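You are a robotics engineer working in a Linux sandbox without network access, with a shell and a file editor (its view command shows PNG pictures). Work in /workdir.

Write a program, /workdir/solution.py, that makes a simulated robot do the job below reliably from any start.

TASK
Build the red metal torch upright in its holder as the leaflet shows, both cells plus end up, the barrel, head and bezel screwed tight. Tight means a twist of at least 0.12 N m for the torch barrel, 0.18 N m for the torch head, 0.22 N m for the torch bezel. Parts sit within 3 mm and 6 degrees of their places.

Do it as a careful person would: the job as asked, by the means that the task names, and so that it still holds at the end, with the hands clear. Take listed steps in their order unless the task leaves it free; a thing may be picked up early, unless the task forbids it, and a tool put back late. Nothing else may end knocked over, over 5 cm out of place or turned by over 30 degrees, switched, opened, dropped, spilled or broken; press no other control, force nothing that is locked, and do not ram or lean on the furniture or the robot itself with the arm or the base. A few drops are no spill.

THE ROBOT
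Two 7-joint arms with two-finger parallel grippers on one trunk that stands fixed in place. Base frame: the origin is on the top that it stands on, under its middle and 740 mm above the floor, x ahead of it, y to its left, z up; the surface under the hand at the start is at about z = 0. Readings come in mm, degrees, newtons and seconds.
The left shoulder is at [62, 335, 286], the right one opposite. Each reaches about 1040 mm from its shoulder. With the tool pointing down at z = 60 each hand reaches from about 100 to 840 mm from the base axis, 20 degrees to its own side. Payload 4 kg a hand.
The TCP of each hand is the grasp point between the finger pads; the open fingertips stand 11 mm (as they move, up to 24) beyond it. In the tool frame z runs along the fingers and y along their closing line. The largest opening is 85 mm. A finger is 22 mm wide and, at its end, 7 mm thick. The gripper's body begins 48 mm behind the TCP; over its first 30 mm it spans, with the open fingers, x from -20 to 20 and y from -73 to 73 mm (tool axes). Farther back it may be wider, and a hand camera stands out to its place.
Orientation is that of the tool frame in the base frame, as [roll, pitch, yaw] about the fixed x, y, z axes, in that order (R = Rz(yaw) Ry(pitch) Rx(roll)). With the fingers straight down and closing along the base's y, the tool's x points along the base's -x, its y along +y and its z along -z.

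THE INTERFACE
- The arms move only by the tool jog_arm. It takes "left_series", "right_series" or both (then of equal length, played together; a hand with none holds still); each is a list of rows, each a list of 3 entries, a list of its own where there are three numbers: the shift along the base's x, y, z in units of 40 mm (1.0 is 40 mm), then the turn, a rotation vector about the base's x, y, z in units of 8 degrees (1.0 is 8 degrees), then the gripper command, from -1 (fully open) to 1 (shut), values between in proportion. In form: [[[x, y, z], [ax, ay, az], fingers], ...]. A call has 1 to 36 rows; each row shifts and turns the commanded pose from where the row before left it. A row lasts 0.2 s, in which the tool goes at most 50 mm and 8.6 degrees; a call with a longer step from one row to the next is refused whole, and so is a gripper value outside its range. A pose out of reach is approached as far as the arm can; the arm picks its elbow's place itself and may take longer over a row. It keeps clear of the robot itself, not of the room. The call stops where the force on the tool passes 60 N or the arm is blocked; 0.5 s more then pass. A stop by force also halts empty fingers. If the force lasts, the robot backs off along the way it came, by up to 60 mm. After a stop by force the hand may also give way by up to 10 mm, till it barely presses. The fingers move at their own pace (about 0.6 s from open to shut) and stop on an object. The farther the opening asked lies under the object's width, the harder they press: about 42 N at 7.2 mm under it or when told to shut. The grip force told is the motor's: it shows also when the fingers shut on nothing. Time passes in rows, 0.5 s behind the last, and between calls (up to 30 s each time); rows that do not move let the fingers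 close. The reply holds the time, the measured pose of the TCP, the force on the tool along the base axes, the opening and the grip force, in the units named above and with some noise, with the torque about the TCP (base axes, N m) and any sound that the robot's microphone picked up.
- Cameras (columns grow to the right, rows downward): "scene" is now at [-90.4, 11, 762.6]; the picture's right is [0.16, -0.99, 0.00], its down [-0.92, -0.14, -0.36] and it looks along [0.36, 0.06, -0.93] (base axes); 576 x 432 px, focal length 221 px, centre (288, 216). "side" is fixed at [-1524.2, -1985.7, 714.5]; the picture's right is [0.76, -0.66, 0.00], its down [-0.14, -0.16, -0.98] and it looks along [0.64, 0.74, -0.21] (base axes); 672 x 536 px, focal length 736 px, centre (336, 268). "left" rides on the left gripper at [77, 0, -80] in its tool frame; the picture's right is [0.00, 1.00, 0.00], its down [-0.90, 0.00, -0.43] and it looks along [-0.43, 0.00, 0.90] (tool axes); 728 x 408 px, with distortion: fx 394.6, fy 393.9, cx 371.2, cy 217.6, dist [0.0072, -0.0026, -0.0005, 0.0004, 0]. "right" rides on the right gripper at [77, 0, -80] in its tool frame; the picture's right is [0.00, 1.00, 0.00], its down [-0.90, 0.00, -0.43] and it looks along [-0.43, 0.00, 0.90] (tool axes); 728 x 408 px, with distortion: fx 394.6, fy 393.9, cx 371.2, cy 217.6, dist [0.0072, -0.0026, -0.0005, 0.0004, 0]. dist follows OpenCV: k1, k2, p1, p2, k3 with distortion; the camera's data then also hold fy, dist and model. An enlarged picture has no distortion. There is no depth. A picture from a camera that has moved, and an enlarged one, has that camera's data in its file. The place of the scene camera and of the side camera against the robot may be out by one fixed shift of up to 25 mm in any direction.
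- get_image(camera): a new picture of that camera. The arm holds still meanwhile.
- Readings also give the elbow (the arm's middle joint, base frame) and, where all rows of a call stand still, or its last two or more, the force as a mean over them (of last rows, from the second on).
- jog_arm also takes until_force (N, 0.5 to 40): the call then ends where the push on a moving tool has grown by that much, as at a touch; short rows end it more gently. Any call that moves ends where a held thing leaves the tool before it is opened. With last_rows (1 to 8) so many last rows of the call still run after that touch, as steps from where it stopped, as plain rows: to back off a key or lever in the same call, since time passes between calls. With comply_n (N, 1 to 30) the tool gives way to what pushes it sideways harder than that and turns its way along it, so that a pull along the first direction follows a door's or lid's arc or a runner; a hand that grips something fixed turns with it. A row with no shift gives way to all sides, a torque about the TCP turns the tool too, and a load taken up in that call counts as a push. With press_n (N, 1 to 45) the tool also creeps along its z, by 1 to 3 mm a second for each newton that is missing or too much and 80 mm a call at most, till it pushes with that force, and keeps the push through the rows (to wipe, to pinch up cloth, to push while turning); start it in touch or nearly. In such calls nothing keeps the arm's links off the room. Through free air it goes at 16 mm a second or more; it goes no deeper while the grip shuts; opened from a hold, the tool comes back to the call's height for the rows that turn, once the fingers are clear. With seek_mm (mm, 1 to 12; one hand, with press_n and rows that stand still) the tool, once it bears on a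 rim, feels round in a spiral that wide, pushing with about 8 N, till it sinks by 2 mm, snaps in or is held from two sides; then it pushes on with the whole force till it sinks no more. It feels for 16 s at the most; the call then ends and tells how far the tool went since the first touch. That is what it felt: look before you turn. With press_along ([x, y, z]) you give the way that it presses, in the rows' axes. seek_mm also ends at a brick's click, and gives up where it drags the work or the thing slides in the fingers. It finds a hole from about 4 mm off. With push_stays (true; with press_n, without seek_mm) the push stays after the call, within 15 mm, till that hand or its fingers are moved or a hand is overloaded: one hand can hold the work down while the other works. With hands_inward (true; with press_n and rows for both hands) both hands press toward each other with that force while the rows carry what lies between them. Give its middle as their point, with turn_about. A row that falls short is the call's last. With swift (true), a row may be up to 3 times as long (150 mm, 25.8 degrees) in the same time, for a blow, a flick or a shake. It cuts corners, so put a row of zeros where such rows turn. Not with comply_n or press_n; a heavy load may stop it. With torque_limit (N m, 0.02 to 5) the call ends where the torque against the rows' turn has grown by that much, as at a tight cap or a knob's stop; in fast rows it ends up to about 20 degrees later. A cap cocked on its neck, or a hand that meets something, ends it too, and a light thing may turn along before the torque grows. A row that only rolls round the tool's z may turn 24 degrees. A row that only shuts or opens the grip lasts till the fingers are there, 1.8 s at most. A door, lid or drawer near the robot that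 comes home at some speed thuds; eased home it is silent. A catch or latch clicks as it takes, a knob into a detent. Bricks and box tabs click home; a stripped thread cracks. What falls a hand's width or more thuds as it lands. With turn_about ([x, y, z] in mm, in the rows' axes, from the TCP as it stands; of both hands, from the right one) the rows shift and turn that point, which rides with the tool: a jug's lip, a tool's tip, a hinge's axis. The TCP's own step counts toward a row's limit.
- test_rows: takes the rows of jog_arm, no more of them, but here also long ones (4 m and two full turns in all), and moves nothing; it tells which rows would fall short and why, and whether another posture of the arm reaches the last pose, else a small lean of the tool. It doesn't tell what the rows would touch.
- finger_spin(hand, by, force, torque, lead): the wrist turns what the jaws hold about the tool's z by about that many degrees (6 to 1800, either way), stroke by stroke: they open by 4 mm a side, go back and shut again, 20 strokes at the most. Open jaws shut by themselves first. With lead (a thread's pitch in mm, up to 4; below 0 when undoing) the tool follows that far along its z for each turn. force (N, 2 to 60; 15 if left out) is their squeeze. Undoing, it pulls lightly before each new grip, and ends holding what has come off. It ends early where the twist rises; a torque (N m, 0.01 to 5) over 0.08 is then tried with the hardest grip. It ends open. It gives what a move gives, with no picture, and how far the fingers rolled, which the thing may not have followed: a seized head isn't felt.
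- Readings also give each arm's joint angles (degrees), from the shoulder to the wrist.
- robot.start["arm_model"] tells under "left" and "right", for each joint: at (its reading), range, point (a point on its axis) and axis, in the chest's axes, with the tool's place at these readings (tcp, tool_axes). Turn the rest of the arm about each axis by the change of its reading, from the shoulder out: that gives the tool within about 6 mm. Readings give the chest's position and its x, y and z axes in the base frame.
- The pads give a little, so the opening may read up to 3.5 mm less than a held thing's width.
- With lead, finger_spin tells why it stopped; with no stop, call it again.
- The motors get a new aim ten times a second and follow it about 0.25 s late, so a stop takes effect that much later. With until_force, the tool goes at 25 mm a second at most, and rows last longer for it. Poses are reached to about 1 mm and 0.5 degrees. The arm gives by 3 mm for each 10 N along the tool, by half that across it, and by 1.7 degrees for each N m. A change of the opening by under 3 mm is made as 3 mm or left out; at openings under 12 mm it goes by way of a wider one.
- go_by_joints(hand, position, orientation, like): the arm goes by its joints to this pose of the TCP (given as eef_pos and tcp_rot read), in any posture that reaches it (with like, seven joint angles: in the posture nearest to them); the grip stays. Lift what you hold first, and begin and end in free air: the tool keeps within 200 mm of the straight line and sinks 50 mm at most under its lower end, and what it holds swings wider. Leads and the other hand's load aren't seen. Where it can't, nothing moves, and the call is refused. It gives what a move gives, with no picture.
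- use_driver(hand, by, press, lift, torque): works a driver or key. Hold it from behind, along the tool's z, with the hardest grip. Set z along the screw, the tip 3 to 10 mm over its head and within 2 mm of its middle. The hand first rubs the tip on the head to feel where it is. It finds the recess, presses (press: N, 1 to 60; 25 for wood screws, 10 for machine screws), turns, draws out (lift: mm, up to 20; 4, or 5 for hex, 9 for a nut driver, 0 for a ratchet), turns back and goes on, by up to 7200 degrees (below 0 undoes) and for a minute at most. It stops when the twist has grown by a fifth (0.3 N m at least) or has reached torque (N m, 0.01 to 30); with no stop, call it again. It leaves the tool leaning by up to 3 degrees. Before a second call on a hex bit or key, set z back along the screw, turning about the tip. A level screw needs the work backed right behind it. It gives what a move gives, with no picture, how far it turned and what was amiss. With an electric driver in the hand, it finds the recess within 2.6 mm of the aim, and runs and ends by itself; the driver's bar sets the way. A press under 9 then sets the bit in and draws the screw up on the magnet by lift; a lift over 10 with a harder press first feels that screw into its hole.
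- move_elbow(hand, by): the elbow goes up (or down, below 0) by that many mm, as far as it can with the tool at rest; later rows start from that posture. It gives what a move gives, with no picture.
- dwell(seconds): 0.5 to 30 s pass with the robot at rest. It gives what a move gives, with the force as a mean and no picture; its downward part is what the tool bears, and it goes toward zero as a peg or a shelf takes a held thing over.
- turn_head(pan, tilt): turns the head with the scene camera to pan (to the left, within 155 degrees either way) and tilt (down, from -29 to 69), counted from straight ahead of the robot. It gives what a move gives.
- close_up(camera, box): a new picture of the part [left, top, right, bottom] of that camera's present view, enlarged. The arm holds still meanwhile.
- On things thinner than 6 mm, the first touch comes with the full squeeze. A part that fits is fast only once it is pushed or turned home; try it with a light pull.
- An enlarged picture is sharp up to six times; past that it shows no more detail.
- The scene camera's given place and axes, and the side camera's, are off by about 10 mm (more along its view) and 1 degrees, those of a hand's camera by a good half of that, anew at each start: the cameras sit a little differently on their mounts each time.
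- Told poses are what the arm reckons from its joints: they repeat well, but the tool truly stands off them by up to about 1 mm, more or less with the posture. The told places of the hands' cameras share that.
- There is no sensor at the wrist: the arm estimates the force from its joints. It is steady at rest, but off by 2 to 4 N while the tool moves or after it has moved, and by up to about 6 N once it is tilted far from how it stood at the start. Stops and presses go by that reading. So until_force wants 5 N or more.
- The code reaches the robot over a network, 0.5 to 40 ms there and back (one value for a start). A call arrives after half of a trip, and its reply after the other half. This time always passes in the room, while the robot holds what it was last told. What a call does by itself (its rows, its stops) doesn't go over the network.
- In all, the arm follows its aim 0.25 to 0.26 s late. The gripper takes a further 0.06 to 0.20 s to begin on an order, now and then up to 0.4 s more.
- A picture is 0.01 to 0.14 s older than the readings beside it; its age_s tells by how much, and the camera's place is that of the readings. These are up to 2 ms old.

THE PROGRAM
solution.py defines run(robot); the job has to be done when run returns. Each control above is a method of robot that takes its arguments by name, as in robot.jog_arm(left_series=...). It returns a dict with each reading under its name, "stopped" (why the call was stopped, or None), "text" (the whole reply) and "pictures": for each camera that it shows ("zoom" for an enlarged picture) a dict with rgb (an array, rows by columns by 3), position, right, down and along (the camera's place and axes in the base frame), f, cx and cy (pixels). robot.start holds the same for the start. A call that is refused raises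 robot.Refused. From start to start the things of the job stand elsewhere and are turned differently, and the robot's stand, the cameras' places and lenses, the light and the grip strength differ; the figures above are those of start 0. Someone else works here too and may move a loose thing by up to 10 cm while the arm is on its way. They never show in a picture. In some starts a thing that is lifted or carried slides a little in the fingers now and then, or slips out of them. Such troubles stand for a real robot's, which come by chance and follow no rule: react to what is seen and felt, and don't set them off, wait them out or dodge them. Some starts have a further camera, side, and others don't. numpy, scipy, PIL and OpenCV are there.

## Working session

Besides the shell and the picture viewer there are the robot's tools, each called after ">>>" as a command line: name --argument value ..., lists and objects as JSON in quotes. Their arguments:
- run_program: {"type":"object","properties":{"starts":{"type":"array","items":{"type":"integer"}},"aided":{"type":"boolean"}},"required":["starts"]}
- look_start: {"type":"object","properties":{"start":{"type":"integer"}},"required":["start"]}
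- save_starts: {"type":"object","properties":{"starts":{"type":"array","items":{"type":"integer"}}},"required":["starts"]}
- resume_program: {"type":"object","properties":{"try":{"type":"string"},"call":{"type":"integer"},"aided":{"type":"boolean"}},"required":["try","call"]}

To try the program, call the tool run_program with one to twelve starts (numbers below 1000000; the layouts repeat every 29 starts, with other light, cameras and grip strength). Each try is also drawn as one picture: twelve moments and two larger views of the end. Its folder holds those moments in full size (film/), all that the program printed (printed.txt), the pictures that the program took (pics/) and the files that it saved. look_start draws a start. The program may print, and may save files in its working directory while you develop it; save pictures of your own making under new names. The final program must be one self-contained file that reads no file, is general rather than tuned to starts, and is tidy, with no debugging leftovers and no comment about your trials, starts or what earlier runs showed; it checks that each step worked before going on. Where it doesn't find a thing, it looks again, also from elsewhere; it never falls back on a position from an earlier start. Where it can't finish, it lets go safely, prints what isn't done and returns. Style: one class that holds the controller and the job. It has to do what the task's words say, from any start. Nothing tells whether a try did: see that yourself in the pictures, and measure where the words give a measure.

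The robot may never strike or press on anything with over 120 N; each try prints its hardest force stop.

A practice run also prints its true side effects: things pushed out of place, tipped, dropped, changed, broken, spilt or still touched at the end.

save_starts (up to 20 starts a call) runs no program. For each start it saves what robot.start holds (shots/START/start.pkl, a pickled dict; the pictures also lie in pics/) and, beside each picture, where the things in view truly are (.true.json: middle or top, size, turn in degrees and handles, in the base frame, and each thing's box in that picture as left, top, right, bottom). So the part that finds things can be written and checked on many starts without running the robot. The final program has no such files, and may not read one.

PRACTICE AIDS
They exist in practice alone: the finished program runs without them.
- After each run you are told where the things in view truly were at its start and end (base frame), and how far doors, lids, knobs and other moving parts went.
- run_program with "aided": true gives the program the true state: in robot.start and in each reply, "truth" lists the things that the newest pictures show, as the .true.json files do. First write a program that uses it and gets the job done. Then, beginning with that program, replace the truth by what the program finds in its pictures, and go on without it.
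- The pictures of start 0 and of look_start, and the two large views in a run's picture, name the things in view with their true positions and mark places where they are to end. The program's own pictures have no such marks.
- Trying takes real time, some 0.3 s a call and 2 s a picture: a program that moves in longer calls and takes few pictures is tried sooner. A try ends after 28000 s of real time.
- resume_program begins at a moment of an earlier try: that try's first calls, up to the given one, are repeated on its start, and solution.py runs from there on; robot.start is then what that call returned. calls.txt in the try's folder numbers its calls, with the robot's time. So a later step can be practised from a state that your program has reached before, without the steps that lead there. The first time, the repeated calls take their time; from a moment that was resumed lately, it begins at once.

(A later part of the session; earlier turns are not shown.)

```bash
cd /workdir; cat dev/p5_man.py; cat dev/x_dev.py dev/x_run.py dev/build.sh
```

```text
    # ------------------------------------------------------------ measuring

    def pictures_of(self, hand, thing, count):
        """Enlarged pictures of the thing from this many different sides."""
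        self.take_turn(hand)
        middle, radius = on_axis(thing, 0.6), (45 if thing.name == "holder" else span(thing.name)) + 8
        pictures, taken = [], []
        for tilts, distance in (((0, 30), (170, 230)), ((-30, 0), (150, 220)), ((10, 45), (130, 190)),
                                ((-30, 10), (130, 180)), ((-10, 30), (130, 300)))[:count]:
            q = self.vantages(hand, middle, radius, distance, tilts, 700)
            if not len(q):
                q = self.vantages(hand, middle, radius, (130, 300), (-30, 50), 1500)
            p, R, _, _ = forward(self.arms[hand], q)
            sides = np.hstack([R[:, :, 1], 2 * unit(p + R @ self.lens[hand].at - middle)])
            alike = (sides @ np.array(taken).T).max(1) if taken else 0
            order = np.argsort(alike + np.abs(q - self.joints(hand)).max(1) / 250)
            taken.append(sides[order[self.travel_to_any(hand, q[order])]])
            pictures.append(self.snap(hand, middle, radius + 10))
        return pictures

    def around(self, thing):
        """What may hide a part of the thing."""
        others = [other for other in self.things if other is not thing and np.linalg.norm(other.at - thing.at) < 200]
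        return others + [self.held(hand) for hand in HANDS if self.load[hand]]

    def calibrate(self, hand, holder):
        """Finds how the hand's camera really sits, from views of the holder from all round it."""
        pictures, others = self.pictures_of(hand, holder, 5), self.around(holder)

        def fitted(correction, guess, search):
            return [fit_edges(shifted_camera(picture.told, correction), guess, [8, 8, 3, 0.3, 0.3, 5], search, others=others)
                    for picture in pictures]

        fits = max((fitted(np.r_[0, 0, back, 0, 0, 0], spun(holder, spin), 14)
                    for back in range(-28, 29, 7) for spin in (-6, 0, 6)), key=lambda fs: sum(f.fit for f in fs))
        for search in (3, 1):
            sightings = [(picture.told, fit.match) for picture, fit in zip(pictures, fits) if fit.fit > 0.5]
            if len(sightings) < 3:
                raise Setback("the holder is not clear enough in the %s hand's pictures" % hand)
            self.correction[hand], found = adjust_views(holder, *doubts(holder, 10, 0.01, 0.01), sightings,
                                                        [5, 5, 9, 0.6, 0.6, 0.6])
            holder.at, holder.R = found.at, found.R
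            fits = fitted(self.correction[hand], holder, search)
        log('cal fits', np.array([f.fit for f in fits]))

    def held(self, hand):
        return out_of_frame(*self.pose(hand), self.load[hand])

    def measure(self, hand, thing, search, doubt=(5, 0.6, 0.01)):
        """The thing's pose as an enlarged picture from here shows it."""
        picture, others = self.snap(hand, on_axis(thing, 0.7), span(thing.name) + search + 3), self.around(thing)
        seen = best_fit(picture, thing, doubt, search, others)
        seen.likeness = likeness(picture, seen, self.tint[hand], others)
        log('   measure', thing.name, seen.at - thing.at, 'lean %.1f fit %.2f like %.2f' % (lean_of(seen), seen.fit, seen.likeness)); keep(picture, [seen], others)
        return seen

    def study(self, thing, search=12):
        """The thing's pose, whatever its height and lean, from the hand that sees it from three sides."""
        for hand in sorted(HANDS, key=lambda h: self.parked(h) * 150 + abs(np.linalg.norm(self.arms[h].shoulder - thing.at) - 450)):
            try:
                pictures, others = self.pictures_of(hand, thing, 3), self.around(thing)
            except Setback as setback:
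                print(setback)
                continue
            seen = joint_fit(pictures, thing, search, others)
            seen.likeness = np.mean([likeness(picture, seen, self.tint[hand], others) for picture in pictures])
            log('   study', thing.name, seen.at, seen.at - thing.at, 'lean %.1f fit %.2f like %.2f' % (lean_of(seen), seen.fit, seen.likeness), truth_of(self, thing.name))
            for picture in pictures: keep(picture, [seen], others)
            return seen
        raise Setback("no hand gets a good view of the %s" % thing.name)

    def confirm(self, thing):
        """Studies a loose thing and keeps it in mind at its true pose, or forgets it if it is not there."""
        seen = self.study(thing)
        if convincing(seen):
            thing.at, thing.R, thing.studied = seen.at, seen.R, True
            if lean_of(seen) < 2.5:
                thing.R = Rotation.align_vectors(UP, seen.R[:, 2])[0].as_matrix() @ seen.R
        else:
            self.forget(thing)
        return convincing(seen)

    def loose_parts(self, name):
        return [thing for thing in self.named(name) if not any(thing is part for part in self.stack)]

    def forget(self, thing):
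        self.things = [other for other in self.things if other is not thing]
        self.last_seen[thing.name] = on_axis(thing, 0.5)

    def look_round(self, picture, lost=None):
        """Notes the parts that the picture shows in new places. A lost part may lie any way up."""
        tall = [filling(thing) + [0, 0, 0, 4] for thing in self.things if on_axis(thing, 1)[2] > 70]
        picture = changed(picture, screens=np.vstack([picture.screens, *tall]))
        for thing in self.plausible(spot_things(picture, AS_LAID_OUT + [(lost, lie) for lie in (90, 180) if lost])):
            if thing.fit > 0.6 and thing.name in GRIP_HEIGHT and not self.taken(thing):
                log('   new place', thing.name, thing.at, lean_of(thing), thing.fit); keep(picture, [thing])
                self.raise_onto_plate(thing)
                self.things.append(changed(thing, studied=False))

    def find(self, name):
        """A loose part of this name; sought round where it was last seen, then all over the bench, if none is known."""
        def known():
            while self.loose_parts(name):
                thing = self.loose_parts(name)[0]
                if getattr(thing, "studied", upright(thing)) or self.confirm(thing):
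                    return True
            return False

        for radius in (140, 320, 2000, 2000):
            spots = BENCH[::8, ::8].reshape(-1, 3)
            spots = spots[self.on_bench(spots, 10) & (cylinder_distance(spots + 20 * UP, self.fixed) > 15)]
            away = np.linalg.norm((spots - self.last_seen.get(name, self.holder.at))[:, :2], axis=1)
            spots, wanted = spots[away < radius], np.exp(-away[away < radius] / 400)
            for hand in sorted(HANDS, key=lambda h: np.linalg.norm(self.arms[h].shoulder - spots.mean(0))):
                pictures = self.cover(hand, spots, wanted, min(4, wanted.sum() / 12))
                while not known() and (picture := next(pictures, None)):
                    self.look_round(picture, name)
        if not known():
            raise Setback("the %s is nowhere to be seen" % name)
        return self.loose_parts(name)[0]

    # ------------------------------------------------------------ planning grips

    def descent_room(self, hand, q, low, R, hover, opening, touch, load):
        """The room to spare as the hand goes from each posture to hover above low, and then straight down."""
        arm = self.arms[hand]
        spare, over = np.full(len(q), 1e3), low + hover[:, None] * UP
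        start = forward(arm, np.nan_to_num(q))[0]
        for p, carrying in ((over, load), (low, None), ((low + over) / 2, None), ((start + over) / 2, load),
                            ((3 * low + over) / 4, None), ((start + 3 * over) / 4, load)):
            q = follow(arm, np.where(spare[:, None] > 0, q, np.nan), p, R)
            spare = np.minimum(spare, self.clearance(hand, q, opening, touch, carrying))
        return spare

    def approaches(self, hand, grip, thing, hovers, opening, touch, look=True):
        """Ways to bring the hand down to its grip on the thing, each from a posture that looks at it."""
        arm = self.arms[hand]
        sides, swivel, hover = grid(azimuths(thing, grip), (0, -25, 25, -50, 50), hovers)
        low, R = tool_poses(thing, grip, sides)
        load, heading = filling(into_frame(low[0], R[0], thing)), level_heading(R)
        high = low + (max(hovers) + 15) * UP
        eye = high + R @ self.lens[hand].at - on_axis(thing, 1 if upright(thing) else 0.5)
        lean = np.degrees(np.arctan2((R[:, :, 2] * heading).sum(1), -R[:, 2, 2]))
        back = (eye * heading).sum(1) - eye[:, 2] * np.tan(np.radians(np.clip(0, 12 - lean, 20 - lean)))
        q = inverse(arm, high - look * np.clip(back, -60, 80)[:, None] * heading, R, swivel)
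        spare = self.clearance(hand, q, opening, touch[:1], load) - 4
        keep = spare > 0
        q, low, R, swivel, hover, spare = (values[keep] for values in (q, low, R, swivel, hover, spare))
        if not len(q):
            return []
        spare = np.minimum(spare, self.descent_room(hand, q, low, R, hover, opening, touch, load))
        cost = (np.maximum(8 - spare, 0) * 4 + np.maximum(15 - joint_room(arm, q), 0) + np.abs(swivel) / 5
                + (max(hovers) - hover) / 4)
        return [Record(q=q[k], low=low[k], R=R[k], cost=cost[k], hover=hover[k], opening=opening)
                for k in np.flatnonzero(spare > 0)]

    def plan_carry(self, thing, goals, touch=()):
        """The best hand, grip and approaches to take the thing to one of the goals, on what is in touch or on the bench."""
        best, width, lifts = None, WIDTH[thing.name], (60,) if thing.at[2] > 4 and upright(thing) else (60, 20)
        for grip in grips_on(thing):
            for hand in HANDS if best is None or grip.cost + 20 < best.cost else ():
                picks = next(filter(None, (self.approaches(hand, grip, thing, lifts, width + gap, [thing])
                                           for gap in (14, 7))), [])
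                for goal in goals if picks else ():
                    hover = max([on_axis(t, 1)[2] - goal.at[2] for t in touch], default=25) + 12
                    puts = self.approaches(hand, grip, goal, [hover], width + 7, [thing, *touch], bool(touch))
                    for pick in picks if puts else ():
                        costs = [put.cost + np.abs(put.q - pick.q).max() / 8 for put in puts]
                        cost = (grip.cost + pick.cost + min(costs) + np.abs(pick.q - self.joints(hand)).max() / 12
                                + 3 * (width + 14 - pick.opening) + getattr(goal, "cost", 0))
                        if best is None or cost < best.cost:
                            best = Record(cost=cost, hand=hand, grip=grip, pick=pick, goal=goal,
                                          puts=[puts[k] for k in np.argsort(costs)])
                    if puts:
                        break
        return best

    def free_places(self, thing, room):
        """Places on the bench with this much room round them, well apart, the handiest for the work first."""
        places = BENCH[::4, ::4].reshape(-1, 3)
        places = places[self.on_bench(places, room + 30) & (places[:, 0] > 0) & (places[:, 0] < 440)]
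        near = np.minimum(cylinder_distance(places + 5 * UP, self.solids([thing]) + self.fixed),
                          self.room_distance(places + 5 * UP) - 25)
        shoulders = np.array([arm.shoulder[:2] for arm in self.arms.values()])
        awkward = [np.maximum(np.abs(np.linalg.norm(points[..., None, :2] - shoulders, axis=-1) - 460) - 120, 0)
                   for points in (places, self.holder.at)]
        cost = ((awkward[0] + awkward[1]).min(1) + np.linalg.norm(places - self.holder.at, axis=1) / 5
                - np.minimum(near, room + 40) + np.maximum(150 - cylinder_distance(places, self.fixed), 0))
        chosen = []
        for place in places[near > room][np.argsort(cost[near > room])]:
            if len(chosen) < 8 and all(np.linalg.norm(place - other) > 70 for other in chosen):
                chosen.append(place)
        return chosen

    def plan_halfway(self, thing, seat, touch):
        """A carry that leaves the thing on the bench where it is easier to take on from."""
        name, others = thing.name, self.things
        stands = [resting(name, 0, 0, place) for place in self.free_places(thing, RADIUS[name] + 25)]
        try:
            self.things = [other for other in others if other is not thing]
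            stands = [stand for stand in stands if self.plan_carry(stand, [seat], touch)][:4]
        finally:
            self.things = others
        plan = self.plan_carry(thing, stands)
        if plan is None and not upright(thing):
            lies = [resting(name, 90, spin, place) for place in self.free_places(thing, span(name) + 15)[:3]
                    for spin in range(0, 360, 45)]
            plan = self.plan_carry(thing, [lie for lie in lies if self.plan_carry(lie, stands[:2])][:6])
        return plan



# ---- dev hooks
import pickle as _pk, time as _tm, traceback as _tb, zlib as _zl, base64 as _b64
np.set_printoptions(precision=2, suppress=True, linewidth=170)
_LOG = open('log.txt', 'w'); _J = Record(job=None, calls=0, kept=0)
def log(*a):
    _LOG.write('[%d %.0f] ' % (_J.calls, _J.job.state['clock'] if _J.job else 0) + ' '.join(('%.2f' % x if isinstance(x, float) else str(x)) for x in a) + '\n'); _LOG.flush()
_print = print
def print(*a):
    log('PRINT', *a)
def dump(name, obj):
    _pk.dump(obj, open(name + '.pkl', 'wb'))
def keep(picture, things, tag=()):
    _J.kept += 1
    dump('k%03d' % _J.kept, (picture, things, _J.calls, tag))
_call = TorchJob.call
def _counted(self, control, **a):
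    _J.job = self; _J.calls += 1
    r = _call(self, control, **a); _J.reply = r
    if 'truth' in r: _J.truth = r['truth']
    odd = [l for l in r['text'].split('\n') if ('sound' in l or 'heard' in l or ('stopped' in l and 'as much as was asked' not in l))]
    if odd: log('!!', control, odd)
    return r
TorchJob.call = _counted
def checkpoint(j, label, **extra):
    d = {k: v for k, v in vars(j).items() if k not in ('robot', 'views', 'last')}
    d['bulk'] = j.bulk <= -CELL; d['state'] = {k: v for k, v in j.state.items() if k != 'pictures'}
    d['lens'] = {h: changed(l, rgb=0 * l.rgb) for h, l in j.lens.items()}
    open('cp_%s.txt' % label, 'w').write('CHECKPOINT = %r\n' % _b64.b64encode(_zl.compress(_pk.dumps((d, extra, _J.calls)))))
    log('checkpoint', label)
def restore(robot):
    d, extra, _J.calls = _pk.loads(_zl.decompress(_b64.b64decode(CHECKPOINT)))
    j = TorchJob.__new__(TorchJob); vars(j).update(d); j.robot = robot; j.views = []; _J.job = j
    j.bulk = np.float32(ndimage.distance_transform_edt(~j.bulk, (CELL, CELL, 2 * CELL))) - CELL
    return j, Record(**extra)
SHORT={'barrel peg':'peg','led holder':'led','round cell':'cell','round lens':'lens','tail cap':'cap','torch barrel':'barrel','torch bezel':'bezel','torch head':'head','wide reflector':'reflector','holder':'holder'}
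def from_truth(t):
    n=SHORT[t['name']]; c=np.array(t['centre'],float); R=turns(UP,t.get('yaw',0)+(30 if n=='cap' else 0))
    if t.get('tilt',0)>45:
        R=R@turns([0,1,0],t['tilt']); return Record(name=n,at=c-HEIGHT[n]/2*R[:,2],R=R)
    return Record(name=n,at=c*[1,1,0]+UP*t['foot_top_z'][0],R=R)
def rd(j, h):
    s = j.state
    return 'p %s F %s T %s w %.1f' % (np.array(s[h + '_eef_pos']), np.array(s[h + '_wrist_force']), np.array(s[h + '_ft_torque']), s[h + '_grip_width'])
def note(r):
    return r['stopped'], [l for l in r['text'].split('\n') if not l.startswith(('left_', 'right_', 'chest', 'head', 'clock'))]
def truth_of(j, name):
    if 'truth' not in j.robot.start: return ''
    j.call('get_image', camera='scene')
    return [(t['centre'][:2], t['foot_top_z'][0], t['yaw'], t['tilt']) for t in _J.truth if SHORT.get(t['name']) == name]
def run(robot):
    try:
        if 'CHECKPOINT' in globals():
            j, _ = restore(robot)
        else:
            j = TorchJob(robot); j.prepare(); checkpoint(j, 'ready')
        done = [t.name for t in j.stack]
        for step in STEPS:
            if step.name not in done: j.build(step)
            elif step.twist and done[-1] == step.name and j.stack[-1].at[2] > step.home + 1:
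                j.screw(step, j.stack[-1]); j.stack[-1].at[2] = step.home
        for h in HANDS: j.park(h)
    except Exception:
        log(_tb.format_exc())
#!/bin/bash
cd /workdir/dev; cat p[0-9]*.py "$@" > ../solution.py; python3 -m py_compile ../solution.py
```

```bash
cd /workdir; cat dev/p6_job.py; cat runs/020_start14/log.txt | cut -c1-220
```

```text
    # ------------------------------------------------------------ taking and putting

    def settle(self, hand, p, R):
        """Moves straight to the pose and corrects what is left."""
        for _ in range(3):
            if self.move(hand, p, R, 15):
                raise Setback("the %s hand was stopped on its way" % hand)
            at, frame = self.pose(hand)
            if np.linalg.norm(at - p) < 0.3 and Rotation.from_matrix(R @ frame.T).magnitude() < 0.004:
                return

    def lower(self, hand, height, force=6.0, step=1.0):
        """Goes straight down till the TCP is at this height or the hand meets something; returns whether it did."""
        for again in range(4):
            before = self.pose(hand)[0][2]
            n = int(np.ceil((before - height) / step))
            if n < 1 or not self.jog(hand, [((height - before) / n * UP, np.zeros(3))] * n, until_force=force):
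                return False
            if (again and before - self.pose(hand)[0][2] < 1.5) or (self.load[hand] and not self.holding(hand)):
                break
            step = min(step, 1.0)
        return True

    def rise(self, hand, height):
        """Goes straight up till the TCP is at this height."""
        for _ in range(3):
            p = self.pose(hand)[0]
            if p[2] > height - 1 or not self.move(hand, np.r_[p[:2], height], step=12):
                return

    def load_balls(self, hand):
        return filling(self.load[hand]) if self.load[hand] else None

    def holding(self, hand):
        return self.width(hand) > self.opening[hand] + 1.5

    def close_in(self, hand, thing, grip, way, touch):
        """Looks at the thing from this approach and brings the open fingers down round it; returns that pose."""
        self.take_turn(hand)
        self.set_fingers(hand, way.opening)
        self.travel(hand, way.q)
        seen = self.measure(hand, thing, 10 if upright(thing) else 4)
        self.look_round(self.snap(hand))
        if not convincing(seen):
            thing.studied = False
            raise Setback("the %s is not where it was" % thing.name)
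        thing.at, thing.R = np.r_[seen.at[:2], thing.at[2]], seen.R
        places, frames = tool_poses(thing, grip, azimuths(thing, grip))
        k = np.argmax((frames * way.R).sum((1, 2)))
        if self.descent_room(hand, self.joints(hand)[None], places[[k]], frames[[k]], np.array([way.hover]),
                             way.opening, touch, None)[0] < -2:
            raise Setback("there is less room round the %s than it seemed" % thing.name)
        p, R = places[k], frames[k]
        self.settle(hand, p + way.hover * UP, R)
        seen = self.measure(hand, thing, 3)
        if not convincing(seen) or apart(seen, thing) > 3:
            thing.studied = False
            raise Setback("the %s has moved" % thing.name)
        if self.lower(hand, p[2], 8, 3) and self.pose(hand)[0][2] > p[2] + 2:
            self.rise(hand, p[2] + way.hover)
            thing.studied = False
            raise Setback("the fingers met something on their way to the %s" % thing.name)
        self.settle(hand, p, R)
        return p, R

    def take(self, thing, plan):
        hand, way = plan.hand, plan.pick
        p, R = self.close_in(hand, thing, plan.grip, way, [thing])
        self.set_fingers(hand, WIDTH[thing.name] - squeeze(thing.name))
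        log('gripped', thing.name, rd(self, hand), self.state[hand + '_grasp_force'])
        if not self.holding(hand) or abs(self.width(hand) - WIDTH[thing.name] + 0.5) > 2.5:
            self.set_fingers(hand, way.opening)
            self.rise(hand, p[2] + way.hover)
            thing.studied = False
            raise Setback("the %s does not sit in the fingers as it should" % thing.name)
        self.forget(thing)
        self.load[hand] = changed(into_frame(p, R, thing), grip=plan.grip, width=self.width(hand))
        self.load[hand].image = self.view_load(hand, self.load[hand], 2)
        self.rise(hand, p[2] + way.hover)
        self.check_load(hand)

    def view_load(self, hand, expected, search):
        """The held part in the tool's frame as the camera shows it, sought that far from its expected pose."""
        p, R = self.pose(hand)
        thing = out_of_frame(p, R, expected)
        picture = self.snap(hand, on_axis(thing, 0.7), min(span(thing.name), 60) + 8)
        seen = fit_edges(picture, thing, [3, 1, 3, 0.3, 3, 0.3], search, R)
        seen = fit_edges(picture, seen, [3, 1, 3, 0.3, 3, 0.3], 0, R)
        keep(picture, [seen])
        seen = into_frame(p, R, seen)
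        log('   in hand', seen.at - expected.at, Rotation.from_matrix(seen.R @ expected.R.T).as_rotvec(degrees=True), 'fit %.2f' % seen.fit, self.width(hand))
        return seen

    def check_load(self, hand):
        """Makes sure that the held part has not slid in the fingers."""
        load = self.load[hand]
        self.last_seen[load.name] = on_axis(self.held(hand), 0.5)
        if not self.holding(hand):
            raise Setback("the %s has slipped out of the fingers" % load.name)
        seen = self.view_load(hand, load.image, 0)
        if (abs(self.width(hand) - load.width) > 1.2 or seen.fit < 0.8 * load.image.fit
                or np.linalg.norm(seen.at - load.image.at) > 2.5):
            raise Setback("the %s has slid in the fingers" % load.name)

    def aligned(self, hand, goal):
        """The tool pose nearest to the present one that has the held part at the goal."""
        R, local = self.pose(hand)[1], self.load[hand]
        spins = goal.R @ turns(UP, np.arange(0, 360, 60 if local.name == "cap" else 0.5)) @ local.R.T
        R = spins[np.argmax((spins * R).sum((1, 2)))]
        return goal.at - R @ local.at, R

    def let_go(self, hand, way, height):
        """Opens the fingers and rises to this height; returns the part as it was left."""
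        thing = thing_at(self.load[hand].name, self.held(hand).at, self.held(hand).R)
        self.load[hand] = None
        self.set_fingers(hand, way.opening)
        self.rise(hand, height)
        return thing

    def put_on_bench(self, hand, goal, ways, margin=6):
        """Sets the held part down by touch, from this margin above the goal."""
        way = ways[self.travel_to_any(hand, [way.q for way in ways])]
        p, R = self.aligned(hand, goal)
        self.settle(hand, p + max(way.hover, margin) * UP, R)
        self.lower(hand, p[2] + margin, 6, 3) or self.lower(hand, p[2] - 4)
        log('set down', goal.name, self.held(hand).at, rd(self, hand))
        if self.holding(hand):
            self.things.append(thing_at(goal.name, goal.at, goal.R))
        self.last_seen[goal.name] = goal.at
        self.let_go(hand, way, p[2] + max(way.hover, 45))

    def put_in_place(self, step, plan):
        """Sets the held part on the torch and lets it go there."""
        hand = plan.hand
        way = plan.puts[self.travel_to_any(hand, [way.q for way in plan.puts])]
        self.check_load(hand)
        guide = next(part for part in self.stack if part.name == step.guide)
        seen = self.measure(hand, guide, 3)
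        if not convincing(seen) or apart(seen, guide) > 4:
            raise Setback("the %s is not seen in its place" % guide.name)
        goal = thing_at(step.name, np.r_[seen.at[:2], step.let_go], seen.R if step.name == "cap" else np.eye(3))
        p, R = self.aligned(hand, goal)
        try:
            self.settle(hand, p + way.hover * UP, R)
            self.check_load(hand)
            self.settle(hand, p + (way.hover - 8) * UP, R)
            met = self.lower(hand, p[2] - 3)
            log('lowered', step.name, met, self.held(hand).at, rd(self, hand))
            if self.pose(hand)[0][2] > p[2] + 2.5 and self.holding(hand):
                self.jog(hand, [(np.zeros(3), np.zeros(3))] * 3, press_n=8, seek_mm=3, press_along=[0, 0, -1])
                log('sought', note(_J.reply), self.held(hand).at, rd(self, hand))
                self.lower(hand, p[2] - 3)
                log('lowered', step.name, met, self.held(hand).at, rd(self, hand))
            if self.pose(hand)[0][2] > p[2] + 2.5 and self.holding(hand):
                raise Setback("the %s does not go into its place" % step.name)
        except Setback:
            self.rise(hand, p[2] + way.hover)
            raise
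        self.let_go(hand, way, p[2] + way.hover)
        self.travel(hand, way.q)
        return goal

    def free_hands(self):
        """Sets down what the hands still hold, where there is room."""
        for hand in (hand for hand in HANDS if self.load[hand]):
            load, held = self.load[hand], self.held(hand)
            places = self.free_places(held, RADIUS[load.name] + 25) if self.holding(hand) else []
            for place in sorted(places, key=lambda place: np.linalg.norm(place - held.at)):
                goal = resting(load.name, 0, 0, place)
                ways = self.approaches(hand, load.grip, goal, [40], WIDTH[load.name] + 7, [goal], False)
                if ways:
                    ways.sort(key=lambda way: way.cost + np.abs(way.q - self.joints(hand)).max() / 8)
                    self.put_on_bench(hand, goal, ways, 30)
                    break
            if not self.holding(hand):
                self.load[hand] = None

    # ------------------------------------------------------------ screwing

    def swing(self, hand, q, thing, sign, opening):
        """How far the hand can swing round the upright thing from each posture, against the clock if sign is 1."""
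        arm, angle = self.arms[hand], np.zeros(len(q))
        p, R, _, _ = forward(arm, np.nan_to_num(q))
        for turn in turns(UP, sign * np.arange(10, 130, 10)):
            onward = follow(arm, q, thing.at + (p - thing.at) @ turn.T, turn @ R)
            clear = (self.clearance(hand, onward, opening, self.stack) > 0) & (np.abs(onward - q).max(1) < 25)
            q, angle = np.where(clear[:, None], onward, np.nan), angle + 10 * clear
        return angle

    def plan_strokes(self, thing):
        """The hand, grip and approach that leave most room to turn the thing."""
        plans, opening = [], WIDTH[thing.name] + 9
        for grip in grips_on(thing):
            for hand in HANDS if not plans or grip.cost < min(plan.cost for plan in plans) else ():
                ways = self.approaches(hand, grip, thing, [30], opening, self.stack[::-1])
                if ways:
                    q, low, R = (np.array([getattr(way, field) for way in ways]) for field in ("q", "low", "R"))
                    q = follow(self.arms[hand], q, low, R, 6)
                    room = np.minimum(sum(self.swing(hand, q, thing, sign, opening) for sign in (1, -1)), 180)
                    plans += [Record(hand=hand, grip=grip, way=way, room=angle, cost=grip.cost + way.cost + 6000 / angle - 33
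                                     + np.abs(way.q - self.joints(hand)).max() / 12)
                              for way, angle in zip(ways, room) if angle >= 20]
        if not plans:
            raise Setback("no hand has room to turn the %s" % thing.name)
        return min(plans, key=lambda plan: plan.cost)

    def turn_round(self, hand, thing, angle, lead=0.0, rows=0):
        """Turns the hand about the thing's axis, against the clock for a positive angle."""
        n = max(int(np.ceil(abs(angle) / 8)), rows)
        pivot = (thing.at - self.pose(hand)[0]) * [1, 1, 0]
        if n and self.jog(hand, [(lead * angle / 360 / n * UP, angle / n * UP)] * n, turn_about=pivot.tolist()):
            raise Setback("the hand was stopped as it turned round the %s" % thing.name)

    def twist_on(self, hand, thing):
        """The torque (N m) on the hand about the thing's axis."""
        lever = (self.pose(hand)[0] - thing.at) / 1000
        return (self.state[hand + "_ft_torque"] + np.cross(lever, self.state[hand + "_wrist_force"]))[2]

    def screw(self, step, thing):
        """Turns the part stroke by stroke till it is tight. The twist is read as the torque that goes as the fingers open."""
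        plan = self.plan_strokes(thing)
        hand, opening, turned, twists = plan.hand, plan.way.opening, 0, []
        log('strokes', hand, plan.grip.tilt, plan.room, plan.cost)
        p, R = self.close_in(hand, thing, plan.grip, plan.way, self.stack)
        try:
            while turned < 1700:
                q = self.joints(hand)[None]
                back, ahead = (self.swing(hand, q, thing, sign, opening)[0] for sign in (1, -1))
                angle = min(back + ahead, 120)
                back = min(back, max(angle - ahead, 0) if turned else angle - min(ahead, 60))
                if angle < 20:
                    raise Setback("the arm has no room left to turn the %s" % step.name)
                self.turn_round(hand, thing, back)
                frames = turns(UP, np.arange(360)) @ R
                turn = frames[np.argmax((frames * self.pose(hand)[1]).sum((1, 2)))] @ R.T
                self.settle(hand, thing.at + turn @ (p - thing.at) - min(turned * LEAD / 360, 3) * UP, turn @ R)
                self.set_fingers(hand, WIDTH[step.name] - 9)
                self.turn_round(hand, thing, 3 - angle, LEAD)
                t0 = self.twist_on(hand, thing)
                self.turn_round(hand, thing, -3, rows=5)
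                held = self.twist_on(hand, thing); before = rd(self, hand); sound = note(_J.reply)[1][1:]
                self.set_fingers(hand, opening)
                twists.append(held - self.twist_on(hand, thing))
                turned += angle
                log('stroke', back, angle, turned, 'twist', twists[-1], 'rise', held - t0, before, sound, self.joints(hand), truth_of(self, step.name))
                if len(twists) > 2 and min(twists[-3:]) > step.twist + 0.05:
                    return
            print("the %s does not get tight" % step.name)
        finally:
            self.set_fingers(hand, opening)
            self.rise(hand, p[2] + plan.way.hover)

    # ------------------------------------------------------------ the job

    def prepare(self):
        """Looks over the bench and finds how the hands' cameras sit."""
        self.find_room()
        for hand in HANDS:
            self.rise(hand, self.pose(hand)[0][2] + 90)
        self.survey()
        self.take_stock()
        holder = self.named("holder")[0]
        for hand in HANDS[::-1]:
            self.take_turn(hand)
            self.calibrate(hand, holder)
            log('calibrated', hand, self.correction[hand], holder.at)
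        self.take_stock()
        self.holder = self.named("holder")[0]
        self.holder.at, self.holder.R = holder.at, holder.R
        self.stack = [self.holder]

    def seat(self, step, height):
        return thing_at(step.name, self.holder.at + height * UP, self.holder.R)

    def bring(self, step):
        """Takes a loose part toward its place; returns the hand and the aim, if it has been put there."""
        thing, seat = self.find(step.name), self.seat(step, step.let_go)
        plan = self.plan_carry(thing, [seat], self.stack) if upright(thing) else None
        plan = plan or self.plan_halfway(thing, seat, self.stack)
        if plan is None:
            raise Setback("no hand can take the %s to its place" % step.name)
        log('plan', step.name, plan.hand, plan.grip.tilt, plan.grip.height, plan.cost, 'seat' if plan.goal is seat else plan.goal.at)
        self.take(thing, plan)
        if plan.goal is seat:
            return plan.hand, self.put_in_place(step, plan)
        self.put_on_bench(plan.hand, plan.goal, plan.puts)
        return None

    def in_place(self, step, hand, aim):
        seat = changed(aim, at=np.r_[aim.at[:2], step.let_go if step.twist else step.home])
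        seen = self.measure(hand, seat, 1.5, (1, 3, 3))
        log('in place?', step.name, seen.at - seat.at, truth_of(self, step.name))
        return convincing(seen) and apart(seen, seat) < 3 and abs(seen.at[2] - seat.at[2]) < 3 and lean_of(seen) < 5

    def build(self, step):
        for attempt in range(4):
            try:
                placed = self.bring(step)
                if placed and self.in_place(step, *placed):
                    break
                if placed and (step.name != 'cell' or attempt): break
            except Setback as setback:
                print(setback)
                self.free_hands()
        else:
            raise Setback("the %s could not be put in its place" % step.name)
        part = self.seat(step, step.let_go if step.twist else step.home)
        self.things.append(part)
        self.stack.append(part)
        if step.twist:
            checkpoint(self, step.name + '_placed')
            self.screw(step, part)
            part.at[2] = step.home
        checkpoint(self, step.name)
[50 116] cal fits [0.92 0.82 0.74 0.78 0.84]
[50 116] calibrated right [-3.77 -2.72 11.9  -0.39 -0.06  0.13] [ 175.64 -328.67    0.  ]
[71 173] cal fits [0.83 0.78 0.87 0.85 0.9 ]
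[71 173] calibrated left [-0.12 -6.95 -5.37  0.66 -0.16 -0.11] [ 174.02 -330.73    0.  ]
[71 173] checkpoint ready
[71 173] plan cap left 24 17.53 65.54 seat
[74 195]    measure cap [-2.59 -2.43 -1.16] lean 0.0 fit 1.00 like 1.11
[79 201]    measure cap [-0.29  0.2  -1.27] lean 0.0 fit 0.91 like 0.85
[84 209] gripped cap p [ 315.1 -310.6   41.4] F [0.8 0.  3.2] T [ 0.18 -0.06 -0.1 ] w 32.0 23.90
[85 209]    in hand [-0.43  0.73  0.93] [ 0.04 -0.34 -0.03] fit 0.83 32.00
[87 211]    in hand [ 0.21 -0.22  0.16] [ 0.09  0.15 -0.  ] fit 0.87 32.00
[89 214]    in hand [ 0.34 -0.86 -0.02] [0.11 0.28 0.01] fit 0.85 32.00
[90 214]    measure holder [-0.42  0.08  0.75] lean 0.0 fit 0.80 like 1.87
[94 217]    in hand [ 0.45 -0.38  0.24] [0.09 0.32 0.04] fit 0.86 32.00
[98 224] lowered cap False [ 173.8  -330.65    7.55] p [ 177.5 -328.3   49.5] F [-0.6  2.2  5.4] T [-0.08 -0.29 -0.07] w 32.0
[102 227]    measure cap [-0.37 -0.38 -1.29] lean 1.0 fit 0.95 like 1.22
[103 227] in place? cap [-0.37 -0.38 -1.29] [([175.0, -330.0], 8.0, -89.0, 0)]
[103 227] checkpoint cap
[113 246]    study barrel [   8.27 -133.57   12.27] [-4.86 -1.06 -4.23] lean 88.1 fit 0.36 like -0.78 [([57.0, -140.0], -4.0, 176.0, 90)]
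[121 263]    new place barrel [ 56.2  -82.64  16.5 ] 90.00 0.94
[129 285]    study barrel [ 61.55 -81.23  14.83] [ 5.35  1.41 -1.67] lean 90.2 fit 0.78 like 1.83 [([57.0, -140.0], -4.0, 176.0, 90)]
[129 285] plan barrel left -90.00 87.00 104.28 [190.  -40.   16.5]
[137 334]    measure barrel [-0.84 -0.29  1.91] lean 90.2 fit 0.94 like 1.80
[142 341]    measure barrel [-0.11  0.11  1.7 ] lean 90.2 fit 0.93 like 1.84
[147 350] gripped barrel p [  54.5 -168.    25.2] F [-0.5  0.7  1.3] T [-0.05 -0.16 -0.13] w 32.0 21.00
[148 350]    in hand [ 0.1  -0.   -1.85] [0.   0.59 0.09] fit 0.95 32.00
[150 351]    in hand [-0.41 -0.31  0.57] [ 0.   -0.07  0.08] fit 0.97 32.00
[156 362] set down barrel [189.72 -39.48  14.57] p [276.7 -39.8  25.2] F [-0.1  1.7  5.1] T [-0.06 -0.05  0.02] w 32.0
[165 379]    study barrel [189.43 -40.54  14.27] [-0.57 -0.54 -2.23] lean 89.3 fit 0.91 like 1.82 [([248.0, -40.0], -3.0, -91.0, 90)]
[165 379] plan barrel right 55.00 69.60 43.90 [216. -72.   0.]
[174 416]    measure barrel [0.62 1.64 1.83] lean 89.3 fit 0.95 like 1.87
[179 421]    measure barrel [-0.04  0.14  1.47] lean 89.3 fit 0.95 like 1.72
[184 429] gripped barrel p [268.2 -39.7  28.4] F [-0.4 -2.1  2.1] T [ 0.11 -0.12 -0.15] w 32.0 21.60
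[185 429]    in hand [-0.95 -1.47 -0.45] [ 0.1  -0.7   0.15] fit 0.98 32.00
[187 431]    in hand [ 0.21  0.03 -0.13] [0.04 0.01 0.07] fit 1.00 32.00
[195 448] set down barrel [216.93 -72.03  -0.09] p [213.2 -60.   78.2] F [0.7 1.6 2.5] T [-0.04  0.1  -0.15] w 32.0
[197 450] plan barrel right 36 88.94 75.13 seat
[201 456]    measure barrel [ 1.27  1.83 -0.22] lean 0.0 fit 0.67 like -0.70
[206 462]    measure barrel [ 0.59 -0.67  0.17] lean 0.0 fit 0.77 like -0.25
[211 470] gripped barrel p [212.7 -61.9 111.9] F [-0.7  0.1 -0.9] T [-0.22 -0.33  0.06] w 32.5 21.70
[212 470]    in hand [ 5.76 -1.44  6.76] [0.01 4.19 0.01] fit 0.88 32.50
[214 472]    in hand [-4.17  0.73  2.09] [-0.06 -0.55 -0.03] fit 0.85 32.50
[214 472] PRINT the barrel has slid in the fingers
[221 485] set down barrel [216.22 -72.53  -0.08] p [211.7 -64.7 111.8] F [0.2 1.2 0.9] T [-0.26  0.09 -0.14] w 32.5
[223 487] plan barrel right 36 88.94 73.40 seat
[226 492]    measure barrel [-0.46 -0.69 -0.47] lean 0.0 fit 0.67 like -0.67
[231 495]    measure barrel [ 0.51 -0.83  0.14] lean 0.0 fit 0.76 like -0.25
[236 503] gripped barrel p [211.1 -64.7 111.2] F [ 0.5 -0.1  0.5] T [-0.05  0.09 -0.14] w 32.5 21.40
[237 503]    in hand [ 7.68 -1.15  6.78] [0.01 5.21 0.01] fit 0.89 32.50
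[239 505]    in hand [-3.48  0.05 -1.17] [-0.12 -2.04 -0.14] fit 0.91 32.50
[239 505] PRINT the barrel has slid in the fingers
[245 517] set down barrel [215.71 -72.11  -0.76] p [211.1 -64.1 111.1] F [-1.5  0.   2.2] T [ 0.07 -0.24  0.11] w 32.5
[247 520] Traceback (most recent call last):
  File "solution.py", line 1765, in run
    if step.name not in done: j.build(step)
                              ~~~~~~~^^^^^^
  File "solution.py", line 1697, in build
    raise Setback("the %s could not be put in its place" % step.name)
<run_path>.Setback: the barrel could not be put in its place
```

```bash
cd /workdir; sed -n '596,602p;622,629p' runs/020_start0/calls.txt | cut -c1-330; grep -h "gripped" runs/0*/log.txt | awk '{print $4, $(NF-1), $NF}' | head -0; for d in runs/0*; do [ -f $d/log.txt ] && echo -n "$d: " && grep "gripped" $d/log.txt | awk '{printf "%s %s/%s; ", $4, $(NF-1), $NF}' && echo; done | grep ";" | cut -c1-200
```

```text
596 919.3 s jog_arm
597 923.5 s jog_arm
598 925.0 s jog_arm
599 926.9 s jog_arm
600 926.9 s get_image
601 930.5 s jog_arm
602 931.2 s jog_arm
622 959.1 s jog_arm
623 960.8 s jog_arm
624 964.3 s jog_arm
625 965.8 s jog_arm
626 966.7 s jog_arm
627 966.7 s get_image
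628 970.3 s jog_arm
629 971.0 s jog_arm
runs/009_start0: 32.00 -1.3,/1.6]; 
runs/012_start3: 36.70 -0.8,/1.1]; 32.00 -0.4,/1.0]; 
runs/014_start3: 32.00 0.3,/-0.3]; 32.00 -0.3,/0.0]; 
runs/015_start3: 32.00 -0.1,/0.5]; 32.00 0.1,/0.0]; 
runs/019_start0: cap 32.0/41.40; barrel 32.5/41.00; barrel 32.5/41.50; 
runs/020_start0: cap 23.1/0.10; cap 32.0/41.20; barrel 32.5/41.00; barrel 32.5/34.00; cell 26.0/41.40; cell 26.0/41.30; led 28.9/19.90; head 45.5/37.20; reflector 43.7/20.20; lens 43.2/20.20; bezel 51
runs/020_start14: cap 32.0/23.90; barrel 32.0/21.00; barrel 32.0/21.60; barrel 32.5/21.70; barrel 32.5/21.40; 
```

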